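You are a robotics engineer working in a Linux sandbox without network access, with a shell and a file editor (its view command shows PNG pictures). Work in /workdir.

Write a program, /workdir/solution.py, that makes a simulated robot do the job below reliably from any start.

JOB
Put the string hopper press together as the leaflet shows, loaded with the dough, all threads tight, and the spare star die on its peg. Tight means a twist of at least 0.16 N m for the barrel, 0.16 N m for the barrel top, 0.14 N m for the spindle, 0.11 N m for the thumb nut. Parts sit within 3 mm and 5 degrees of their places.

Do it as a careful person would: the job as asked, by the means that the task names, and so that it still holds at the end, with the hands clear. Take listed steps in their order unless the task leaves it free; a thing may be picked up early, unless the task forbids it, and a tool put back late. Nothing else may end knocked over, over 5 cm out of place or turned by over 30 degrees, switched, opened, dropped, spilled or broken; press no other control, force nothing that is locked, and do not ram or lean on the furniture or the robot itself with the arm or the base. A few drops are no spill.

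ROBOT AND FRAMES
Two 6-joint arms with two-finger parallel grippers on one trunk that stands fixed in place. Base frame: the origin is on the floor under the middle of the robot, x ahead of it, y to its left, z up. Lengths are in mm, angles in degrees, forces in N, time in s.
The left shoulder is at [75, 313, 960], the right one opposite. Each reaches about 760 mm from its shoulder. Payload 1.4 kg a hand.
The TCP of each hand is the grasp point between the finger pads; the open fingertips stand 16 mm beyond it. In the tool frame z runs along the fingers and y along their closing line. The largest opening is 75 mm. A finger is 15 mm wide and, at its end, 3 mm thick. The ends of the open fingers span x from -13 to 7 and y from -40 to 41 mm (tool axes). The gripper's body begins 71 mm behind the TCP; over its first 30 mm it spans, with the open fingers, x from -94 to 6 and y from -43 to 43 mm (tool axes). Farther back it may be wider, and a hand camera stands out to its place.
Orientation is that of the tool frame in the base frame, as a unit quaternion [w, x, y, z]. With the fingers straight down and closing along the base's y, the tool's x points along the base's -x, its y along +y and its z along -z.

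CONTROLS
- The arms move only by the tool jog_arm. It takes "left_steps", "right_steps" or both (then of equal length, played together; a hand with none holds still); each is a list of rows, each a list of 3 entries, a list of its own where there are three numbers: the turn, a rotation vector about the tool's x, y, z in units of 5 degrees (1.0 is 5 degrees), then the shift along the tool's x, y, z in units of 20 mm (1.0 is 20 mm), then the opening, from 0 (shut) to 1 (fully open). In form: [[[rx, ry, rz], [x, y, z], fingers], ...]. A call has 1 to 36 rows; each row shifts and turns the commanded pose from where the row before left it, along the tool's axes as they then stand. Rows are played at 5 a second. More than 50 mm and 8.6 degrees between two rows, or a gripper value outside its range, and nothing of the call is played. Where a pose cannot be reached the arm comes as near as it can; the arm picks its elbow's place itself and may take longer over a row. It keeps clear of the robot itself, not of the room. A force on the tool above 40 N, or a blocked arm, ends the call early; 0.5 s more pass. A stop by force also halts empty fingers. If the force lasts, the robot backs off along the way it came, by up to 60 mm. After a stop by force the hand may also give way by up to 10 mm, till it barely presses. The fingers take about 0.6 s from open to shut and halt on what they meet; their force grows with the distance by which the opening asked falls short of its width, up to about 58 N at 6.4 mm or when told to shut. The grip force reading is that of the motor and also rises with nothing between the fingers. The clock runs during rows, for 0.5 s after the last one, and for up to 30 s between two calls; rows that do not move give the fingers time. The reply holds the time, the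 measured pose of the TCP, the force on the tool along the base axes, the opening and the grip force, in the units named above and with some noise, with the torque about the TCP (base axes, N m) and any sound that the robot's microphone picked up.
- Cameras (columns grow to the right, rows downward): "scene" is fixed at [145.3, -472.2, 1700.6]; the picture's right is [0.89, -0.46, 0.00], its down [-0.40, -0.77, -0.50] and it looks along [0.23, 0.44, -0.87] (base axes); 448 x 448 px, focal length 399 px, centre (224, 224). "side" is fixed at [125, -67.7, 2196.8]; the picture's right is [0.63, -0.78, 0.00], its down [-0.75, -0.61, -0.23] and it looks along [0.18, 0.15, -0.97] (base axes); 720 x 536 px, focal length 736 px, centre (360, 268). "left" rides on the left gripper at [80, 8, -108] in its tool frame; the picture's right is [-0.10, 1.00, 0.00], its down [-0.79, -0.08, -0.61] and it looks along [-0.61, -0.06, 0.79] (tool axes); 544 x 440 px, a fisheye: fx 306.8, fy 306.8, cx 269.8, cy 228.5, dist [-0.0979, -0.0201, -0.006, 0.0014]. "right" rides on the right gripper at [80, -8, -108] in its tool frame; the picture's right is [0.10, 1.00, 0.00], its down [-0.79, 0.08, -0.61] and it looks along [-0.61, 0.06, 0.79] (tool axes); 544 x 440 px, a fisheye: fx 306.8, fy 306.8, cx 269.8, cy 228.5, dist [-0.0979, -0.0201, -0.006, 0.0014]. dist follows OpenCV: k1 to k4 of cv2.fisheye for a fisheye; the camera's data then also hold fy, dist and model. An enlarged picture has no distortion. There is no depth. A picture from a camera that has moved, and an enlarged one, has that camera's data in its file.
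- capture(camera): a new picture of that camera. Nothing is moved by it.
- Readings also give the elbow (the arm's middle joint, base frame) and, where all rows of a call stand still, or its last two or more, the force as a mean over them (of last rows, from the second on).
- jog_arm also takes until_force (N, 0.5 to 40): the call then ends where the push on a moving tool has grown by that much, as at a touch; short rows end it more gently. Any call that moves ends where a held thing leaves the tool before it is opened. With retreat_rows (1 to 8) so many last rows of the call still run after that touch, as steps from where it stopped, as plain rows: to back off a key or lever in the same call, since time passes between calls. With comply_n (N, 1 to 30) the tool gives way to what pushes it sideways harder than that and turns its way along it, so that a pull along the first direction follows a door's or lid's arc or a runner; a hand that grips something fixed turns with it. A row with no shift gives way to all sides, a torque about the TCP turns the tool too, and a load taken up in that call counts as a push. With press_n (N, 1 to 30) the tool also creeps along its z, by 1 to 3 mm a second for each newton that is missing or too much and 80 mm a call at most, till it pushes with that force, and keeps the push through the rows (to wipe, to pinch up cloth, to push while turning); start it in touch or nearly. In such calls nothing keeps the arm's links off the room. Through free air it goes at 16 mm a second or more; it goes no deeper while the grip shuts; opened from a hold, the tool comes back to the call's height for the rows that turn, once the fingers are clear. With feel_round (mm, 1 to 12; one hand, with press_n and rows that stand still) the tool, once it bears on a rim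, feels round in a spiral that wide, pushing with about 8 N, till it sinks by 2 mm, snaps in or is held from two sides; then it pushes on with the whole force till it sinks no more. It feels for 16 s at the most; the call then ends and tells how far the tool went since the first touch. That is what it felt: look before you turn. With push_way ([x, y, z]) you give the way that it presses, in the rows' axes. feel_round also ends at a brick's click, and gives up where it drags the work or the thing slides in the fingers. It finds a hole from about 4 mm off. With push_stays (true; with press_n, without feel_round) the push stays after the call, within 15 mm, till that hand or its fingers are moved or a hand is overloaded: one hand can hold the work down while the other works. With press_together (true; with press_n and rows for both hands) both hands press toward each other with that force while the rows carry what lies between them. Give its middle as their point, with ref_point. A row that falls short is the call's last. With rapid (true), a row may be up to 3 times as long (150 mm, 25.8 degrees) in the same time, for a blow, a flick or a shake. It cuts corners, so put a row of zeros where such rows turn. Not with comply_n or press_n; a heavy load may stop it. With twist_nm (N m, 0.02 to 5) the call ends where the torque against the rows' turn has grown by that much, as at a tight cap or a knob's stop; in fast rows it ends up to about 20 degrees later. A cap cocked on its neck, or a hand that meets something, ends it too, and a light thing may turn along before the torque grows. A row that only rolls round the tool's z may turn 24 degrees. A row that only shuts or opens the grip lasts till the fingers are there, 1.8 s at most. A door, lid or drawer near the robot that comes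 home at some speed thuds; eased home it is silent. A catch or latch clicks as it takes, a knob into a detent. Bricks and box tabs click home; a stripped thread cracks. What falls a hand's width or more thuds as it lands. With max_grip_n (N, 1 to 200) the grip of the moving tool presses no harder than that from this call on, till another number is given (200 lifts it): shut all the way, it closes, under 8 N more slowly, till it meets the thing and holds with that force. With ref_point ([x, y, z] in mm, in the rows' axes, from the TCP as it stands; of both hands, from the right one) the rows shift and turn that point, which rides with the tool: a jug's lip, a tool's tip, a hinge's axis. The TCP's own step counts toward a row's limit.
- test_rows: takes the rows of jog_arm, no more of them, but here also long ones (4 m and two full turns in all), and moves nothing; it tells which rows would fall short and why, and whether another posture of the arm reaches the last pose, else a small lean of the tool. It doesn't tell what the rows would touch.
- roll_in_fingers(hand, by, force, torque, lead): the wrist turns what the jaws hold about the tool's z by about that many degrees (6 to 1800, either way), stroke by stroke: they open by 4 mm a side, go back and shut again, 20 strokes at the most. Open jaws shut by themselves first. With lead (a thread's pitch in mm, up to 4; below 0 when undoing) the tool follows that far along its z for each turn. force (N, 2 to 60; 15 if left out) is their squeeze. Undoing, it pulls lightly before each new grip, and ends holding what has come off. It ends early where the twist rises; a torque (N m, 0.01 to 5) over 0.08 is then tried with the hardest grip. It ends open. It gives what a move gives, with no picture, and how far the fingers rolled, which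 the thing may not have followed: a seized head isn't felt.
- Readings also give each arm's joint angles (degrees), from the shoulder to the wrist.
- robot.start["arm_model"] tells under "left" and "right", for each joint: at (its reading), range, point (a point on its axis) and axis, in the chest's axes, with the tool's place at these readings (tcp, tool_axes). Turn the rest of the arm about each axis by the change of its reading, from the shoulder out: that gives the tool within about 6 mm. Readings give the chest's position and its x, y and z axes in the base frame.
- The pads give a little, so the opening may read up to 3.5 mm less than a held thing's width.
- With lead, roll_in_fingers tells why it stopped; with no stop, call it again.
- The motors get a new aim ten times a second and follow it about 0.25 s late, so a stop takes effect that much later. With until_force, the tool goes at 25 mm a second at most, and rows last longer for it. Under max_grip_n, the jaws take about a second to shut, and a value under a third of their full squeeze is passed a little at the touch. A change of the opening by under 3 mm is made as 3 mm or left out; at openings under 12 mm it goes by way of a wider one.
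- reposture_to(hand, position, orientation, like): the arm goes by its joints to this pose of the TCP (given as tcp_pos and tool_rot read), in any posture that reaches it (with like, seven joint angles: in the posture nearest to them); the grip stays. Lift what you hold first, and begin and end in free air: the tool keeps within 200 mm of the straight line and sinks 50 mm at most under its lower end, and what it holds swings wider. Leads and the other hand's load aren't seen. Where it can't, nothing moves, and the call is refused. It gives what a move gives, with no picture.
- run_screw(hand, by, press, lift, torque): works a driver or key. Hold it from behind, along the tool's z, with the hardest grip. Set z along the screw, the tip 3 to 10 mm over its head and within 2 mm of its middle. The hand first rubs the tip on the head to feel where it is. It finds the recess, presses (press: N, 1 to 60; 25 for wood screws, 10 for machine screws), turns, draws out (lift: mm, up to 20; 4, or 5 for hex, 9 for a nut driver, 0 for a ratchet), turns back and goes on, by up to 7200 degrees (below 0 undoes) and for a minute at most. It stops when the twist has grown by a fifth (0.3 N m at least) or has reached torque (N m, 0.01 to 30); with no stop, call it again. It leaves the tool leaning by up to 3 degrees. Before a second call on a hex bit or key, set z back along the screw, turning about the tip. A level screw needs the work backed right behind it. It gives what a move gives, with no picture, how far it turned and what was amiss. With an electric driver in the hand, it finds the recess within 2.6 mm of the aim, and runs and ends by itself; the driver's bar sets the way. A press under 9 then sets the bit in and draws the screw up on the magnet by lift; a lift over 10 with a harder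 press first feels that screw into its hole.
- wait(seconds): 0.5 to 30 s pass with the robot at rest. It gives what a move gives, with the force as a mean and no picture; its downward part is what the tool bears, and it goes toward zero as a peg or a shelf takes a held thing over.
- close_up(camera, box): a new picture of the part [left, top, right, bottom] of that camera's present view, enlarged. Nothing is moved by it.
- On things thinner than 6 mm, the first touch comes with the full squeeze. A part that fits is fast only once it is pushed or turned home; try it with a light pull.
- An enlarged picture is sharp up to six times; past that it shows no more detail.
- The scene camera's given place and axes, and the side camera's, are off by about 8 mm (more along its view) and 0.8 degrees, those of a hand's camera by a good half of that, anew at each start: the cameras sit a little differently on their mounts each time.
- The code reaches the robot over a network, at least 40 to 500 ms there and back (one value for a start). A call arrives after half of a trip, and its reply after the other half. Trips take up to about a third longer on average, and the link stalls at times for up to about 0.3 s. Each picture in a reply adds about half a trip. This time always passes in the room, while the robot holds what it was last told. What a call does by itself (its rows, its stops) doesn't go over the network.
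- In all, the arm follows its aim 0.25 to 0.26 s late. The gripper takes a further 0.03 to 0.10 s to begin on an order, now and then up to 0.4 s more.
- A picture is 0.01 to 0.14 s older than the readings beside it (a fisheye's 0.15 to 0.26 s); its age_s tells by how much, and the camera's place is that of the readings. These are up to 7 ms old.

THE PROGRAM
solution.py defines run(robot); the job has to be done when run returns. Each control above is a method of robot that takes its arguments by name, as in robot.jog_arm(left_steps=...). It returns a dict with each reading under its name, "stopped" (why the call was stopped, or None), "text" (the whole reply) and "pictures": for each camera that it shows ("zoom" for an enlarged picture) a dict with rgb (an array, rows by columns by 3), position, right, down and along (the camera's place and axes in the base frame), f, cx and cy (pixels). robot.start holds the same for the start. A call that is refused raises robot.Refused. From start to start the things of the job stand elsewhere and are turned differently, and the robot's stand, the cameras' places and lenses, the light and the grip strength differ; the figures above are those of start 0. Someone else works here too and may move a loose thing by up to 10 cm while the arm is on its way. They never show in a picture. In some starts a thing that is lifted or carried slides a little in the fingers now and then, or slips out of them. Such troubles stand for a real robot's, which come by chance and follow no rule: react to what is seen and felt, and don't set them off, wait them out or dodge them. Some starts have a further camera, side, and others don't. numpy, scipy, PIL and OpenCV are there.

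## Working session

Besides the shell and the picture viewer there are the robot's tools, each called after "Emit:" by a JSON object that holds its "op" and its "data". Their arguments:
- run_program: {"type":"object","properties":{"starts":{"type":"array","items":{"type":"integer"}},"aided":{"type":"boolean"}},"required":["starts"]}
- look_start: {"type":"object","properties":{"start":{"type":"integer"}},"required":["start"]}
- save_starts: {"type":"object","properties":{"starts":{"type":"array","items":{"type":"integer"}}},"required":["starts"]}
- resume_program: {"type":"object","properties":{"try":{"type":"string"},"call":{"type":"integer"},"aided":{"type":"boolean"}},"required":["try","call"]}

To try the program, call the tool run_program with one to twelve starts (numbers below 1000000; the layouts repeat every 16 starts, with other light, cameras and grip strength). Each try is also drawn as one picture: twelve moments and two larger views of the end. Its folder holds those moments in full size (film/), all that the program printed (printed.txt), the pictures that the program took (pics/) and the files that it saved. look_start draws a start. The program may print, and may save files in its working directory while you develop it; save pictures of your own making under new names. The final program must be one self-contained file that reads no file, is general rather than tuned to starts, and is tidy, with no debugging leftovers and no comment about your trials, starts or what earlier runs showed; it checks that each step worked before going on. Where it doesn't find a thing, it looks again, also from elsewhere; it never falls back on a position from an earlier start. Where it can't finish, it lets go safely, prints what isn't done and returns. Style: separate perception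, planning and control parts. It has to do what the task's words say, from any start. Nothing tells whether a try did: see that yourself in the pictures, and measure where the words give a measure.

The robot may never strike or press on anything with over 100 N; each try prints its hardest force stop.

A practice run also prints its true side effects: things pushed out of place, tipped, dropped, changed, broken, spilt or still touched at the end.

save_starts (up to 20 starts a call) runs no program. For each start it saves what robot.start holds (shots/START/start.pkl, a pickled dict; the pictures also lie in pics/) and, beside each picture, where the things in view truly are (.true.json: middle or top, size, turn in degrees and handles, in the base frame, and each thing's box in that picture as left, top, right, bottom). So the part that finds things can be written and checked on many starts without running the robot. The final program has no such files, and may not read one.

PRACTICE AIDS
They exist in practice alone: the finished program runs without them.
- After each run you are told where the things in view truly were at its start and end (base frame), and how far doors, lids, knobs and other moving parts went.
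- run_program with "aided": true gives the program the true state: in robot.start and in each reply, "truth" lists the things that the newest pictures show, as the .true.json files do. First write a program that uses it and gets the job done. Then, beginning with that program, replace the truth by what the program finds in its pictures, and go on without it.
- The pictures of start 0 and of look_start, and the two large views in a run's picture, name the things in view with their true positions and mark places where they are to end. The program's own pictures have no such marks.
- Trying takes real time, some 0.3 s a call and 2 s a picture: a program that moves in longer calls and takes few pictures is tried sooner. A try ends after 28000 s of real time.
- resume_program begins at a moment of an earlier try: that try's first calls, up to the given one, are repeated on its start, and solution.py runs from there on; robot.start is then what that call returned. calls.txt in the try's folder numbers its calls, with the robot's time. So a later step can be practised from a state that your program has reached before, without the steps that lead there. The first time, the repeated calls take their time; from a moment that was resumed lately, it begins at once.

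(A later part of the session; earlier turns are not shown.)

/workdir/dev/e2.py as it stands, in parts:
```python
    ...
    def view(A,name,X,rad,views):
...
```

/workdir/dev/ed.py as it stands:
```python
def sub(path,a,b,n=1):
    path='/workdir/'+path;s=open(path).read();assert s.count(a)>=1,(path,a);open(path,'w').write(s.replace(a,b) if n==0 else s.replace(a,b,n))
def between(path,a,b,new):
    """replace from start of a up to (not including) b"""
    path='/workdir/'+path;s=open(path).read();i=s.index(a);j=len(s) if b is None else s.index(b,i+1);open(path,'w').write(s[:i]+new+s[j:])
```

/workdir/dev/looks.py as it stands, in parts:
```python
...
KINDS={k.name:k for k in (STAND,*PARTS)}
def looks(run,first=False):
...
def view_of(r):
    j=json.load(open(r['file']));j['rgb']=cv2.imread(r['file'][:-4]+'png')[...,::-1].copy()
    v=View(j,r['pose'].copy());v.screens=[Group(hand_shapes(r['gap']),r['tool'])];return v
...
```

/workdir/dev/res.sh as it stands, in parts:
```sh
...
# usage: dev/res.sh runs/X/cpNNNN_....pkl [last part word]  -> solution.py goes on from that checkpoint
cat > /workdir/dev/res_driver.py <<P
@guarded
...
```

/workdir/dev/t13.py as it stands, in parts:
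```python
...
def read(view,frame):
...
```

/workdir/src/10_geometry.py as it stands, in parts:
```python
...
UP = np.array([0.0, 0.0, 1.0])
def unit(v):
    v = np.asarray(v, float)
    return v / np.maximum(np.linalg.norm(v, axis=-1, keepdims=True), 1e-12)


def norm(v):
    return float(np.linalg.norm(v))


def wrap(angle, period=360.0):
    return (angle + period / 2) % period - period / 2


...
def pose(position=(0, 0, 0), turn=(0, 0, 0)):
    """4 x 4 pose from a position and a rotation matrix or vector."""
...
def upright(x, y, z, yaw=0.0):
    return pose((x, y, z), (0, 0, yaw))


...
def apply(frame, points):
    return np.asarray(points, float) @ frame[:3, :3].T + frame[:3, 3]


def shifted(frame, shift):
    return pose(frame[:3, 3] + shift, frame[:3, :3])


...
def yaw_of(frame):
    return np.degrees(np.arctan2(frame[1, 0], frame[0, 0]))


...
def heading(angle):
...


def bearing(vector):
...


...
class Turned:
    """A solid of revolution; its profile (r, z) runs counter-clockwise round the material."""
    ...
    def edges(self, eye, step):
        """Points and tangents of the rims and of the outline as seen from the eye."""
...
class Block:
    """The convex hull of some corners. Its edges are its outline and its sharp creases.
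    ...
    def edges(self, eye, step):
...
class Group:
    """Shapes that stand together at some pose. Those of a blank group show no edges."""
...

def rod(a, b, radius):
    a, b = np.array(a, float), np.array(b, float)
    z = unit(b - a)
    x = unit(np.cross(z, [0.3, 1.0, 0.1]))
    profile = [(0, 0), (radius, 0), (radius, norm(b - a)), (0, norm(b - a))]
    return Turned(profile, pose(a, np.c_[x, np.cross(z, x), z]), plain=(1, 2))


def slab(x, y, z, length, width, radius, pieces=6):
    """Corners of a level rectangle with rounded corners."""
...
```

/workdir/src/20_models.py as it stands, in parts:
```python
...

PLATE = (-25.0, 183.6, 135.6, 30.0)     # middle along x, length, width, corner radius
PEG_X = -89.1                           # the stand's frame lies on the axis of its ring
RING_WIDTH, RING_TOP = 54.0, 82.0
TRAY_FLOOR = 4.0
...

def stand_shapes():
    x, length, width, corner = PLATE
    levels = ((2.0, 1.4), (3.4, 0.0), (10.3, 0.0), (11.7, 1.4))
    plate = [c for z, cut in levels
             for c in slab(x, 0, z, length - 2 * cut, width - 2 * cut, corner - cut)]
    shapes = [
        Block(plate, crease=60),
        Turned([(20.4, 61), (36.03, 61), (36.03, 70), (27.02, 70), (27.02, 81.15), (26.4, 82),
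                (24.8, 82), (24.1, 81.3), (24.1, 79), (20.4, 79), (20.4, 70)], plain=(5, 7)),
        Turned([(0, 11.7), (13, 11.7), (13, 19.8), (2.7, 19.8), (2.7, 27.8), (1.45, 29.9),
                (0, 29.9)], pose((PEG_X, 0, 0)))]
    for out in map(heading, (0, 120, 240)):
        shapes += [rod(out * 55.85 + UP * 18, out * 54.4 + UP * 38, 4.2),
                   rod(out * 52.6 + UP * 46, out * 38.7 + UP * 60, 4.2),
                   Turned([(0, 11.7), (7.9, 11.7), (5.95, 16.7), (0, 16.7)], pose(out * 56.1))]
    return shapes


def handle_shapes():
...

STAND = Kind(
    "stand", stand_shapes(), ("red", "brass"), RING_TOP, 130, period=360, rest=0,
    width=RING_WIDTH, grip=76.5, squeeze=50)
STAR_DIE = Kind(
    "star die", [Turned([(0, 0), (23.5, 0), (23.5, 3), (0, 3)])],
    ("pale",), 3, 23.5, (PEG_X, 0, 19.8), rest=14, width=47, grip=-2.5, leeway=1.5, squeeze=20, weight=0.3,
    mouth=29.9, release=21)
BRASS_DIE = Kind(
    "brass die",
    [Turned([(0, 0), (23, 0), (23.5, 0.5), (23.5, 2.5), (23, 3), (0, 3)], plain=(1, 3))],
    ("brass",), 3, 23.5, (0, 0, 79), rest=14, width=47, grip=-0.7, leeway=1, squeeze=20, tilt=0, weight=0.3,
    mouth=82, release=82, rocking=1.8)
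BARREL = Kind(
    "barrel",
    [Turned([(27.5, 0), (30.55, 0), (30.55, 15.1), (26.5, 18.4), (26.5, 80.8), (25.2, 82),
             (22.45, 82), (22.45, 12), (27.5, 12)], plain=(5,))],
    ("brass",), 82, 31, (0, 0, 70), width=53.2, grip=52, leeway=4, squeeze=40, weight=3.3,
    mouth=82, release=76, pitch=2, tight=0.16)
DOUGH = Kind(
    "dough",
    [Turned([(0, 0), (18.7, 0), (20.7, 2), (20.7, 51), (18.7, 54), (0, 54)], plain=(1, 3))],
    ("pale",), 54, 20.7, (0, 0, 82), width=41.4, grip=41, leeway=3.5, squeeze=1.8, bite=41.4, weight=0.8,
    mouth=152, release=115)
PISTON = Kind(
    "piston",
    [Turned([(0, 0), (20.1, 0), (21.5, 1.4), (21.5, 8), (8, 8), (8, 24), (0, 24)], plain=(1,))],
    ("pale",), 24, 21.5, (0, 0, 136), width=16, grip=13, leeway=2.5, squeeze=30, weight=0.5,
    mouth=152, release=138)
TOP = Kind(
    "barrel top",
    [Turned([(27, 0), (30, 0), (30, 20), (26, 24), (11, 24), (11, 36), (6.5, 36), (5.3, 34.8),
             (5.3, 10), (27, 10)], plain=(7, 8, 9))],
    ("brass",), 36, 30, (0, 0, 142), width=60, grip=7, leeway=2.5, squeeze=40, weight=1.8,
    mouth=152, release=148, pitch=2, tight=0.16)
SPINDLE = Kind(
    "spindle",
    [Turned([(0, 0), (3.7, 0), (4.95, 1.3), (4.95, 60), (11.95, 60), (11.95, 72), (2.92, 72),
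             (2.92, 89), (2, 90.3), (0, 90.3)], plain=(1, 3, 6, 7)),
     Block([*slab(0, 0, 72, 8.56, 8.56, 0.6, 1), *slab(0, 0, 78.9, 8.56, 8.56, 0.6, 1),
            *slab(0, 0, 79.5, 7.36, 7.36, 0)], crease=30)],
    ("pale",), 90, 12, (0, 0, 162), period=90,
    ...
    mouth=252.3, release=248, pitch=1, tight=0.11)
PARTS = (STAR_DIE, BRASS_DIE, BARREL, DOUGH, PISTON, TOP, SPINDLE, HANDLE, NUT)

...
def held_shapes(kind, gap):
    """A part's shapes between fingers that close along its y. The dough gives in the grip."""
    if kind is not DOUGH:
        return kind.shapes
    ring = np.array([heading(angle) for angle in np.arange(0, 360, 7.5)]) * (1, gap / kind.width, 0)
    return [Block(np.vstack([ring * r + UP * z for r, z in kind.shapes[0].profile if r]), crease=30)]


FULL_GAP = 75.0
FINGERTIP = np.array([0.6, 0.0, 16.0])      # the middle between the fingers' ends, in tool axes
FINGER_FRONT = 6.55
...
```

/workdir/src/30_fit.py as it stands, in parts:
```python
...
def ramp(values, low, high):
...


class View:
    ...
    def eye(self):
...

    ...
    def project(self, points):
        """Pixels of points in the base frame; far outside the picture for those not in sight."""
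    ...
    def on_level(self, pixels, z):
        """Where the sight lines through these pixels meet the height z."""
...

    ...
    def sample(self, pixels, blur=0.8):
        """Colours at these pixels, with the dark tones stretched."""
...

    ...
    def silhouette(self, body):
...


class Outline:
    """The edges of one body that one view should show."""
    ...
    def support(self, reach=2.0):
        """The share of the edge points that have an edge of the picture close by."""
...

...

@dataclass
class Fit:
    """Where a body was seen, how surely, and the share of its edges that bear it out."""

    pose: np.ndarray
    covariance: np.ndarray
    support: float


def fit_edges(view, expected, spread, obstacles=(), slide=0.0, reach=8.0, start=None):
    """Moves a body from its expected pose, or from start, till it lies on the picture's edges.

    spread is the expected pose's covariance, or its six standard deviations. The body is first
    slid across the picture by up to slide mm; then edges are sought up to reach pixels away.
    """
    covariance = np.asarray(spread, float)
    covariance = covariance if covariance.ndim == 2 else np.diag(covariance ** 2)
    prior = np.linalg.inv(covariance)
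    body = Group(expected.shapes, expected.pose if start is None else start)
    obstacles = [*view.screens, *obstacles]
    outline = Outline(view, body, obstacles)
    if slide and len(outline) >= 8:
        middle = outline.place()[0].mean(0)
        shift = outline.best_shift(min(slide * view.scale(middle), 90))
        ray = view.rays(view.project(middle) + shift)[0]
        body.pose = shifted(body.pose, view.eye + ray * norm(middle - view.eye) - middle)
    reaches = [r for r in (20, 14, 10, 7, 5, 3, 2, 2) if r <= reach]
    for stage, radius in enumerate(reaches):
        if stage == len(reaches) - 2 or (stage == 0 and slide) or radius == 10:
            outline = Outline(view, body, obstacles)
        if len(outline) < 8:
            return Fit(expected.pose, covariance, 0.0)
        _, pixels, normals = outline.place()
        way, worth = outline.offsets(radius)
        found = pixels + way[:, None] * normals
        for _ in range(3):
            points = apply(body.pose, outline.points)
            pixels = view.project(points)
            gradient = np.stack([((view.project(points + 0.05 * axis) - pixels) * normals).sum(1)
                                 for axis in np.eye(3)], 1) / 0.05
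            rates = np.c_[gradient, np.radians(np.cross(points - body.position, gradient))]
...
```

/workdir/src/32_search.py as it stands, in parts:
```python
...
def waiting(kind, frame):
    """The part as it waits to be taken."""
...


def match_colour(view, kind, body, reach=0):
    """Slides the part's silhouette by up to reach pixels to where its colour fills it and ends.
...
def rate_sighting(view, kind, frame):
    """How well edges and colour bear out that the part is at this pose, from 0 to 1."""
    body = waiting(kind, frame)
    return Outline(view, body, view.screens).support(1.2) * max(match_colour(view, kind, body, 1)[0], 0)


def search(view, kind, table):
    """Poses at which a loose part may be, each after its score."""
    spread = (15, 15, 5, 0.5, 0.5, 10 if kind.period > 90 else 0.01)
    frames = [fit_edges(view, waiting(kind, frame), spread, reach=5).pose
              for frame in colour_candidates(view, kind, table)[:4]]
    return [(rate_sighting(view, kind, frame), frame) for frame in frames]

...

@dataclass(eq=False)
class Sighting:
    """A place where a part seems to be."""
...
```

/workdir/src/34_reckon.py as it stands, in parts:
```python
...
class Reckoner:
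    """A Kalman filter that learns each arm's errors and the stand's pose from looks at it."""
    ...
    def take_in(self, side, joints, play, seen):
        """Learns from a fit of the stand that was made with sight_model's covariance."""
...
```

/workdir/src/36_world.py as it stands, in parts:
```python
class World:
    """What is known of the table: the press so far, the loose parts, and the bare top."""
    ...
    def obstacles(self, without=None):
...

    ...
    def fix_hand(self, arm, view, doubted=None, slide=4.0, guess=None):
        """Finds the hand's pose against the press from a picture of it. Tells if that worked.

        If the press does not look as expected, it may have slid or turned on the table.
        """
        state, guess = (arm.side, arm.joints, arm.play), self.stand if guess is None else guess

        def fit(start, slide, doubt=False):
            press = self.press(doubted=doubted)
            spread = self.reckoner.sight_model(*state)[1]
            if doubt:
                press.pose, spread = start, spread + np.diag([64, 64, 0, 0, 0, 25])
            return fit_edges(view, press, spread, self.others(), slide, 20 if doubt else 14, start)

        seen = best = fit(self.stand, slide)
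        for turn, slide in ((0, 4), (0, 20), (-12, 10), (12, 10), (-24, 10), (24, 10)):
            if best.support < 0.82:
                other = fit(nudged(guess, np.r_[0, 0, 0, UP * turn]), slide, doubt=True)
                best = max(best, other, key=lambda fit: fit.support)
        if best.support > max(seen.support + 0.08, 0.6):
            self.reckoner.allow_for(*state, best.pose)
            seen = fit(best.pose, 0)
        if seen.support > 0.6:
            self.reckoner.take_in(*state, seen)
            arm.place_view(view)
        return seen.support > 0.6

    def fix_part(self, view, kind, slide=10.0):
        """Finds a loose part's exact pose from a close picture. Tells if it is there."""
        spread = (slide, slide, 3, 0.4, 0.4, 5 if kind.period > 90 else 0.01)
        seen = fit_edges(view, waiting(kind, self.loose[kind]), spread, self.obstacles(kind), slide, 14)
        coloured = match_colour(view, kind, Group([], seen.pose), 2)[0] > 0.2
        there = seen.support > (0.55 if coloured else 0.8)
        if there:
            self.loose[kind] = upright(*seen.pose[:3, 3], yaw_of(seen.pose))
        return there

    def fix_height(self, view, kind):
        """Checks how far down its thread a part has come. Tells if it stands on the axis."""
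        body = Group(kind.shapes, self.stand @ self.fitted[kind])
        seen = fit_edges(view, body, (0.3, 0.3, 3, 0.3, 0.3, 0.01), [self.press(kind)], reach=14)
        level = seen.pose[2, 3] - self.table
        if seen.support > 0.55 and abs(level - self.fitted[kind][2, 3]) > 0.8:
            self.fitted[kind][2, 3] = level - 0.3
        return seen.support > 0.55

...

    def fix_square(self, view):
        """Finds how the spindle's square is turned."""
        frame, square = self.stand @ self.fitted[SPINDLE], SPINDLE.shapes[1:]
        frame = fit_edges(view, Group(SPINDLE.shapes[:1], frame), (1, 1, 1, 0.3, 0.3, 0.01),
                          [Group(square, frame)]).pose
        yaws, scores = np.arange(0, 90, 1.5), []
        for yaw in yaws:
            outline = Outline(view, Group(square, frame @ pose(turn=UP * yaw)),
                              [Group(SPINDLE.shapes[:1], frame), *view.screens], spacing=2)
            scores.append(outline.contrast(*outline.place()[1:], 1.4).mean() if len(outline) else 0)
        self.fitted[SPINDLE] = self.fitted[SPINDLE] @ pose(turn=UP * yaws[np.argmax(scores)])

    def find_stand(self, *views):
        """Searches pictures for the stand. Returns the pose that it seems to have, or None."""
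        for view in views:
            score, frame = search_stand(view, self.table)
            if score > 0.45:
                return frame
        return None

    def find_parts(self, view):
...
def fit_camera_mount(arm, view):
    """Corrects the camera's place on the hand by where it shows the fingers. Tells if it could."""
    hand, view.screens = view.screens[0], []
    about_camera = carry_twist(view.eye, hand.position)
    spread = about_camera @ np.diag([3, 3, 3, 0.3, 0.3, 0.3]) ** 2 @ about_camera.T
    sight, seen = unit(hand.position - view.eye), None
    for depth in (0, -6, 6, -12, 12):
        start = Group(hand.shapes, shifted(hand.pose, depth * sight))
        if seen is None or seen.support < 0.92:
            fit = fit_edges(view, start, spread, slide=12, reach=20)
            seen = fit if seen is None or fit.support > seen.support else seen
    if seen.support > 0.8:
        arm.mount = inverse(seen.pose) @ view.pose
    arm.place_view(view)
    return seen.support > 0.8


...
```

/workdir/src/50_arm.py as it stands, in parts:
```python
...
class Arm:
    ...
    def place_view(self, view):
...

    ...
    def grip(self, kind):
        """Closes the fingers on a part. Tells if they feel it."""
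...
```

```bash
cd /workdir; rm -rf dev/old/src_0700; cp -r src dev/old/src_0700; python3 - <<'E'
import sys;sys.path.insert(0,'/workdir/dev')
from ed import *
M='src/20_models.py'
between(M,'@dataclass(eq=False)\nclass Kind:','def stand_shapes','''@dataclass
class Grip:
    """How the fingers hold a part."""

    width: float                # the part's width there,
    height: float               # the height of the fingertips on it,
    leeway: float = 2.0         # and how far that may be off
    squeeze: float = 40.0
    bite: float = 9.0           # how much less than the width the fingers are asked for
    floor: float = 0.0          # the height of what lies under the fingertips

    @property
    def opening(self):
        return min(self.width + 22, FULL_GAP)

    def height_at(self, tilt):
        """The fingertips' height with the hand tilted, so that their low corners stay clear."""
        return max(self.height, self.floor + 1 + 6 * np.sin(np.radians(tilt)))


@dataclass(eq=False)
class Kind:
    """What is known of a part beforehand."""

    name: str
    shapes: list
    colours: tuple              # the colour classes that it shows
    height: float
    radius: float
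    grip: Grip                  # for carrying it
    twirl: Grip = None          # for turning it down its thread
    tilt: float = 10.0          # the tilt of the hand that suits it best
    weight: float = 0.0
    period: float = 0.0         # the turn after which it looks the same; 0 if it is round
    rest: float = TRAY_FLOOR    # the height over the table at which it waits
    holder: tuple = ()          # shapes that stay behind when it is taken
    patch: tuple = ()           # the shapes that show its colour, if not all do
    pierced: bool = None        # whether the middle of its top is a hole, if that tells it apart
    seat: tuple = (0, 0, 0)     # its place in the stand's frame
    mouth: float = 0.0          # the height of its underside when it first meets the press,
    play: float = 0.8           # how far aside it may be there,
    release: float = 0.0        # and the height at which it is let go or its thread begins
    rocking: float = 3.5        # how far it may lean in its seat
    pitch: float = 0.0
    tight: float = 0.0          # the twist in N m that it needs


''')
between(M,'STAND = Kind(','PARTS = (','''STAND = Kind(
    "stand", stand_shapes(), ("red", "brass"), RING_TOP, 130, Grip(RING_WIDTH, 76.5, squeeze=50),
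    period=360, rest=0)
STAR_DIE = Kind(
    "star die", [disc(23.5, 0, 3)], ("pale",), 3, 23.5, Grip(47, -2.5, 1.5, 20, floor=-10),
    weight=0.3, rest=14, pierced=True, seat=(PEG_X, 0, 19.8), mouth=29.9, release=21)
BRASS_DIE = Kind(
    "brass die", [disc(23.5, 0.45, 2.55)], ("brass",), 3, 23.5, Grip(47, -1.3, 1, 20, floor=-10),
    tilt=0, weight=0.3, rest=14, seat=(0, 0, 79), mouth=82, release=82, rocking=1.8)
BARREL = Kind(
    "barrel",
    [Turned([(27.5, 0), (30.55, 0), (30.55, 15.1), (26.5, 18.4), (26.5, 80.8), (25.2, 82),
             (22.45, 82), (22.45, 12), (27.5, 12)], plain=(5,))],
    ("brass",), 82, 31, Grip(53.2, 52, 4), Grip(53.2, 52, 4),
    weight=3.3, seat=(0, 0, 70), mouth=82, release=76, pitch=2, tight=0.16)
DOUGH = Kind(
    "dough",
    [Turned([(0, 0), (18.7, 0), (20.7, 2), (20.7, 51), (18.7, 54), (0, 54)], plain=(1, 3))],
    ("pale",), 54, 20.7, Grip(41.4, 41, 3.5, squeeze=1.8, bite=41.4),
    weight=0.8, pierced=False, seat=(0, 0, 82), mouth=152, release=115)
PISTON = Kind(
    "piston",
    [Turned([(0, 0), (20.1, 0), (21.5, 1.4), (21.5, 8), (8, 8), (8, 24), (0, 24)], plain=(1,))],
    ("pale",), 24, 21.5, Grip(16, 13, 2.5, 30, floor=8),
    weight=0.5, pierced=False, seat=(0, 0, 136), mouth=152, release=138)
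TOP = Kind(
    "barrel top",
    [Turned([(27, 0), (30, 0), (30, 20), (26, 24), (11, 24), (11, 36), (6.5, 36), (5.3, 34.8),
             (5.3, 10), (27, 10)], plain=(7, 8, 9))],
    ("brass",), 36, 30, Grip(22, 27, 1.5, 45, floor=24.5), Grip(60, 7, 2.5),
    weight=1.8, seat=(0, 0, 142), mouth=152, release=148, pitch=2, tight=0.16)
SPINDLE = Kind(
    "spindle",
    [Turned([(0, 0), (3.7, 0), (4.95, 1.3), (4.95, 60), (11.95, 60), (11.95, 72), (2.92, 72),
             (2.92, 89), (2, 90.3), (0, 90.3)], plain=(1, 3, 6, 7)),
     Block([*slab(0, 0, 72, 8.56, 8.56, 0.6, 1), *slab(0, 0, 78.9, 8.56, 8.56, 0.6, 1),
            *slab(0, 0, 79.5, 7.36, 7.36, 0)], crease=30)],
    ("pale",), 90, 12, Grip(24, 60), Grip(24, 60, squeeze=55),
    weight=0.8, period=90, holder=(Turned([(6.2, 0), (11, 0), (11, 22), (6.2, 22)]),),
    patch=(Turned([(0, 60), (12, 60), (12, 72), (4, 72), (3, 90), (0, 90)]),),
    seat=(0, 0, 162), mouth=178, play=1.4, release=174, pitch=3, tight=0.14)
HANDLE = Kind(
    "cross handle", handle_shapes(), ("wood", "pale"), 15, 63, Grip(21.6, 2, 1.2),
    weight=0.6, period=180, seat=(0, 0, 234), mouth=252.3, release=235.5)
NUT = Kind(
    "thumb nut", [Turned([(0, 0), (11, 0), (11, 20), (6, 24), (0, 24)])],
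    ("brass",), 24, 11, Grip(22, 14, 1.5, 45), Grip(22, 13, 1.5, 60),
    weight=0.5, seat=(0, 0, 242), mouth=252.3, release=248, pitch=1, tight=0.11)
''')
sub(M,'gap / kind.width','gap / kind.grip.width')
sub(M,'FULL_GAP = 75.0\n','')
sub(M,'PLATE = (-25.0','FULL_GAP = 75.0\nPLATE = (-25.0')
sub('src/10_geometry.py','def rod(a, b, radius):','''def disc(radius, low, high):
    return Turned([(0, low), (radius, low), (radius, high), (0, high)])


def rod(a, b, radius):''')
S='src/32_search.py'
sub(S,'''    body = waiting(kind, frame)
    return Outline(view, body, view.screens).support(1.2) * max(match_colour(view, kind, body, 1)[0], 0)
''','''    body = waiting(kind, frame)
    score = Outline(view, body, view.screens).support(1.2) * match_colour(view, kind, body, 1)[0]
    if kind.pierced is not None:
        middle, beside = (view.sample(view.project(apply(frame, points))).mean(1) for points in (
            [UP * kind.height], [UP * kind.height + 0.6 * kind.grip.width / 2 * heading(angle)
                                 for angle in range(0, 360, 45)]))
        dark = ramp(np.median(beside) - middle[0], 10, 30)
        score *= 0.5 + 0.5 * (dark if kind.pierced else 1 - dark)
    return max(score, 0)
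''')
W='src/36_world.py'
between(W,'    def fix_part(','    def fix_height','''    def fix_part(self, view, kind, slide=10.0):
        """Finds a loose part's exact pose from a close picture. Tells if it is there."""
        expected = waiting(kind, self.loose[kind])
        spread = (slide, slide, 0.6 * slide, 0.4, 0.4, 5 if kind.period > 90 else 0.01)
        seen = fit_in_depth(view, expected, spread, self.obstacles(kind), slide, 0.85)
        coloured = match_colour(view, kind, Group([], seen.pose), 2)[0] > 0.2
        there = seen.support > (0.55 if coloured else 0.8)
        if there:
            self.loose[kind] = upright(*seen.pose[:3, 3], yaw_of(seen.pose))
        return there

''')
between(W,'    def fix_square(','    def find_stand','''    def fix_square(self, view):
        """Finds how the spindle's square is turned, by the bearing of its level edges."""
        frame = fit_edges(view, Group(SPINDLE.shapes[:1], self.stand @ self.fitted[SPINDLE]),
                          (2, 2, 2, 0.3, 0.3, 0.01), slide=3, reach=10).pose
        square, stud = (view.silhouette(Group([disc(*size)], frame))
                        for size in ((6, 71.5, 79), (3.8, 79.5, 95)))
        pixels = np.argwhere(square > stud)[:, ::-1].astype(float)
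        slopes = np.stack([(view.sample(pixels + step, 1.4) - view.sample(pixels - step, 1.4)).sum(1)
                           for step in np.eye(2)], 1)
        here, along = (view.on_level(pixels + step, frame[2, 3] + 76)
                       for step in (0, unit(slopes[:, ::-1] * (1, -1))))
        bearings = bearing((along - here).T)
        # Upright edges look like level ones that run along the line of sight.
        across = np.abs(wrap(bearings - bearing(frame[:3, 3] - view.eye), 180)) > 30
        weights = np.linalg.norm(slopes, axis=1) * across
        yaw = max(np.arange(0, 90, 0.5),
                  key=lambda yaw: weights @ np.exp(-(wrap(bearings - yaw, 90) / 3.5) ** 2))
        self.fitted[SPINDLE] = upright(*SPINDLE.seat, yaw - yaw_of(self.stand))

''')
sub(W,'''    sight, seen = unit(hand.position - view.eye), None
    for depth in (0, -6, 6, -12, 12):
        start = Group(hand.shapes, shifted(hand.pose, depth * sight))
        if seen is None or seen.support < 0.92:
            fit = fit_edges(view, start, spread, slide=12, reach=20)
            seen = fit if seen is None or fit.support > seen.support else seen
''','''    seen = fit_in_depth(view, hand, spread, (), 12, 0.92)
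''')
sub(W,'max(seen.support + 0.08, 0.6)','max(seen.support + 0.08, 0.7)')
sub(W,'''        if seen.support > 0.6:
            self.reckoner.take_in(*state, seen)
            arm.place_view(view)
        return seen.support > 0.6''','''        if seen.support > 0.7:
            self.reckoner.take_in(*state, seen)
            arm.place_view(view)
        return seen.support > 0.7''')
open('src/30_fit.py','a').write('''

def fit_in_depth(view, expected, spread, obstacles, slide, enough):
    """Like fit_edges, but from nearer and farther starts too, till the support is enough."""
    sight, best = unit(expected.position - view.eye), None
    for share in (0, -0.5, 0.5, -1, 1):
        start = shifted(expected.pose, share * slide * sight)
        seen = fit_edges(view, expected, spread, obstacles, slide, 20, start)
        best = seen if best is None or seen.support > best.support else best
        if best.support > enough:
            break
    return best
''')
E
cat > dev/t14.py <<'E'
# replay fix_part on recorded looks
from looks import *
import re
for run in sys.argv[1:]:
    R=looks(run,True);log=open(sorted(glob.glob('/workdir/runs/%s*'%run))[0]+'/dev.log').read();out=[]
    for m in re.finditer(r'\[(\d+)\] fit fix_part sup (\S+) d \[(.*?)\]',log):
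        n=int(m[1]);r=R.get(n)
        if not r or 'file' not in r: continue
        v=view_of(r);w=World(Reckoner({}));w.reckoner.stand=r['stand'];w.loose={KINDS[k]:x for k,x in r['loose'].items()};w.fitted={KINDS[k]:x for k,x in r['fitted'].items()}
        kind=min(w.loose,key=lambda k:norm((w.loose[k][:3,3]-apply(r['tool'],FINGERTIP))[:2]))
        if 'die' not in kind.name and float(m[2])>.8: continue
        old=w.loose[kind].copy();hi=apply(r['tool'],FINGERTIP)[2]-old[2,3]-kind.grip.height>15
        ok=w.fix_part(v,kind,10 if hi else 3);o=Outline(v,waiting(kind,w.loose[kind]),v.screens).support()
        oldz=float(m[3].split()[2])
        out.append('%d %s %s old %s dz %.1f| new %.2f dz %.1f z %.1f'%(n,kind.name[:6],'hi' if hi else 'lo',m[2],oldz,o*ok,w.loose[kind][2,3]-old[2,3],w.loose[kind][2,3]-w.table))
    print(run,*out,sep='\n  ')
E
cd dev; python3 t14.py 048_start1 048_start4 048_start10 048_start6 048_start9
```

```text
048_start1
  71 star d hi old 0.96 dz 3.7| new 0.96 dz 3.7 z 15.6
  76 star d lo old 0.97 dz 0.1| new 0.97 dz 0.1 z 15.7
  91 brass  hi old 0.37 dz -1.2| new 0.94 dz 1.3 z 12.6
  104 brass  hi old 0.77 dz 0.3| new 0.92 dz -2.5 z 14.6
  112 brass  lo old 0.72 dz -0.4| new 0.97 dz -2.5 z 14.9
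  118 brass  hi old 0.77 dz 0.3| new 0.93 dz -2.5 z 14.5
  124 brass  lo old 0.72 dz -0.3| new 0.99 dz -2.5 z 14.8
  138 brass  hi old 0.92 dz 0.4| new 0.93 dz 0.1 z 14.5
  140 brass  lo old 0.95 dz 0.3| new 0.99 dz -0.0 z 14.7
048_start4
  60 star d hi old 0.46 dz 1.1| new 0.96 dz -6.8 z 12.2
  67 star d hi old 0.19 dz -2.3| new 0.00 dz 0.0 z 12.6
  74 star d hi old 0.97 dz -2.1| new 0.97 dz -2.1 z 12.5
  77 star d lo old 0.96 dz 0.2| new 0.96 dz 0.2 z 12.7
  97 brass  hi old 0.10 dz -0.5| new 0.94 dz -6.4 z 12.6
  124 brass  hi old 0.70 dz 0.7| new 0.94 dz -2.1 z 12.8
  127 brass  lo old 0.68 dz -0.3| new 0.87 dz -4.5 z 11.0
048_start10
  96 star d hi old 0.50 dz -1.8| new 0.96 dz -7.1 z 15.0
  103 star d hi old 0.97 dz -2.0| new 0.97 dz -2.0 z 15.0
  106 star d lo old 0.99 dz 0.1| new 0.99 dz 0.1 z 15.2
  137 brass  hi old 0.88 dz -0.7| new 0.96 dz -1.4 z 13.6
  141 brass  lo old 0.97 dz -0.1| new 0.96 dz -0.4 z 13.8
  404 spindl lo old 0.79 dz -0.4| new 0.61 dz -0.3 z -0.2
  410 spindl lo old 0.80 dz 0.3| new 0.60 dz 0.3 z 0.0
048_start6
  61 star d hi old 0.98 dz -3.2| new 0.98 dz -3.2 z 16.8
  65 star d lo old 0.98 dz -0.0| new 0.98 dz -0.0 z 16.8
  67 star d lo old 0.99 dz -0.1| new 0.99 dz -0.1 z 16.8
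  86 brass  hi old 0.85 dz -2.2| new 0.90 dz -2.5 z 15.4
  90 brass  lo old 0.96 dz -0.6| new 0.97 dz -0.8 z 14.8
048_start9
  64 star d hi old 0.95 dz -5.0| new 0.95 dz -5.0 z 13.6
  68 star d lo old 0.98 dz -0.3| new 0.98 dz -0.3 z 13.3
  85 brass  hi old 0.79 dz -2.8| new 0.85 dz -2.7 z 13.6
  89 brass  lo old 0.93 dz 0.1| new 0.95 dz -0.2 z 13.4
  187 dough hi old 0.79 dz -7.2| new 0.75 dz -7.3 z 1.1
```

```bash
cd /workdir; ls; wc -l src/*.py
```

```text
__pycache__
dev
pics
runs
shots
solution.py
src
start0
    20 src/00_head.py
   307 src/10_geometry.py
   188 src/20_models.py
    41 src/25_chain.py
   262 src/30_fit.py
   145 src/32_search.py
    88 src/34_reckon.py
   208 src/36_world.py
   271 src/40_plan.py
   246 src/50_arm.py
   498 src/60_job.py
  2274 total
```

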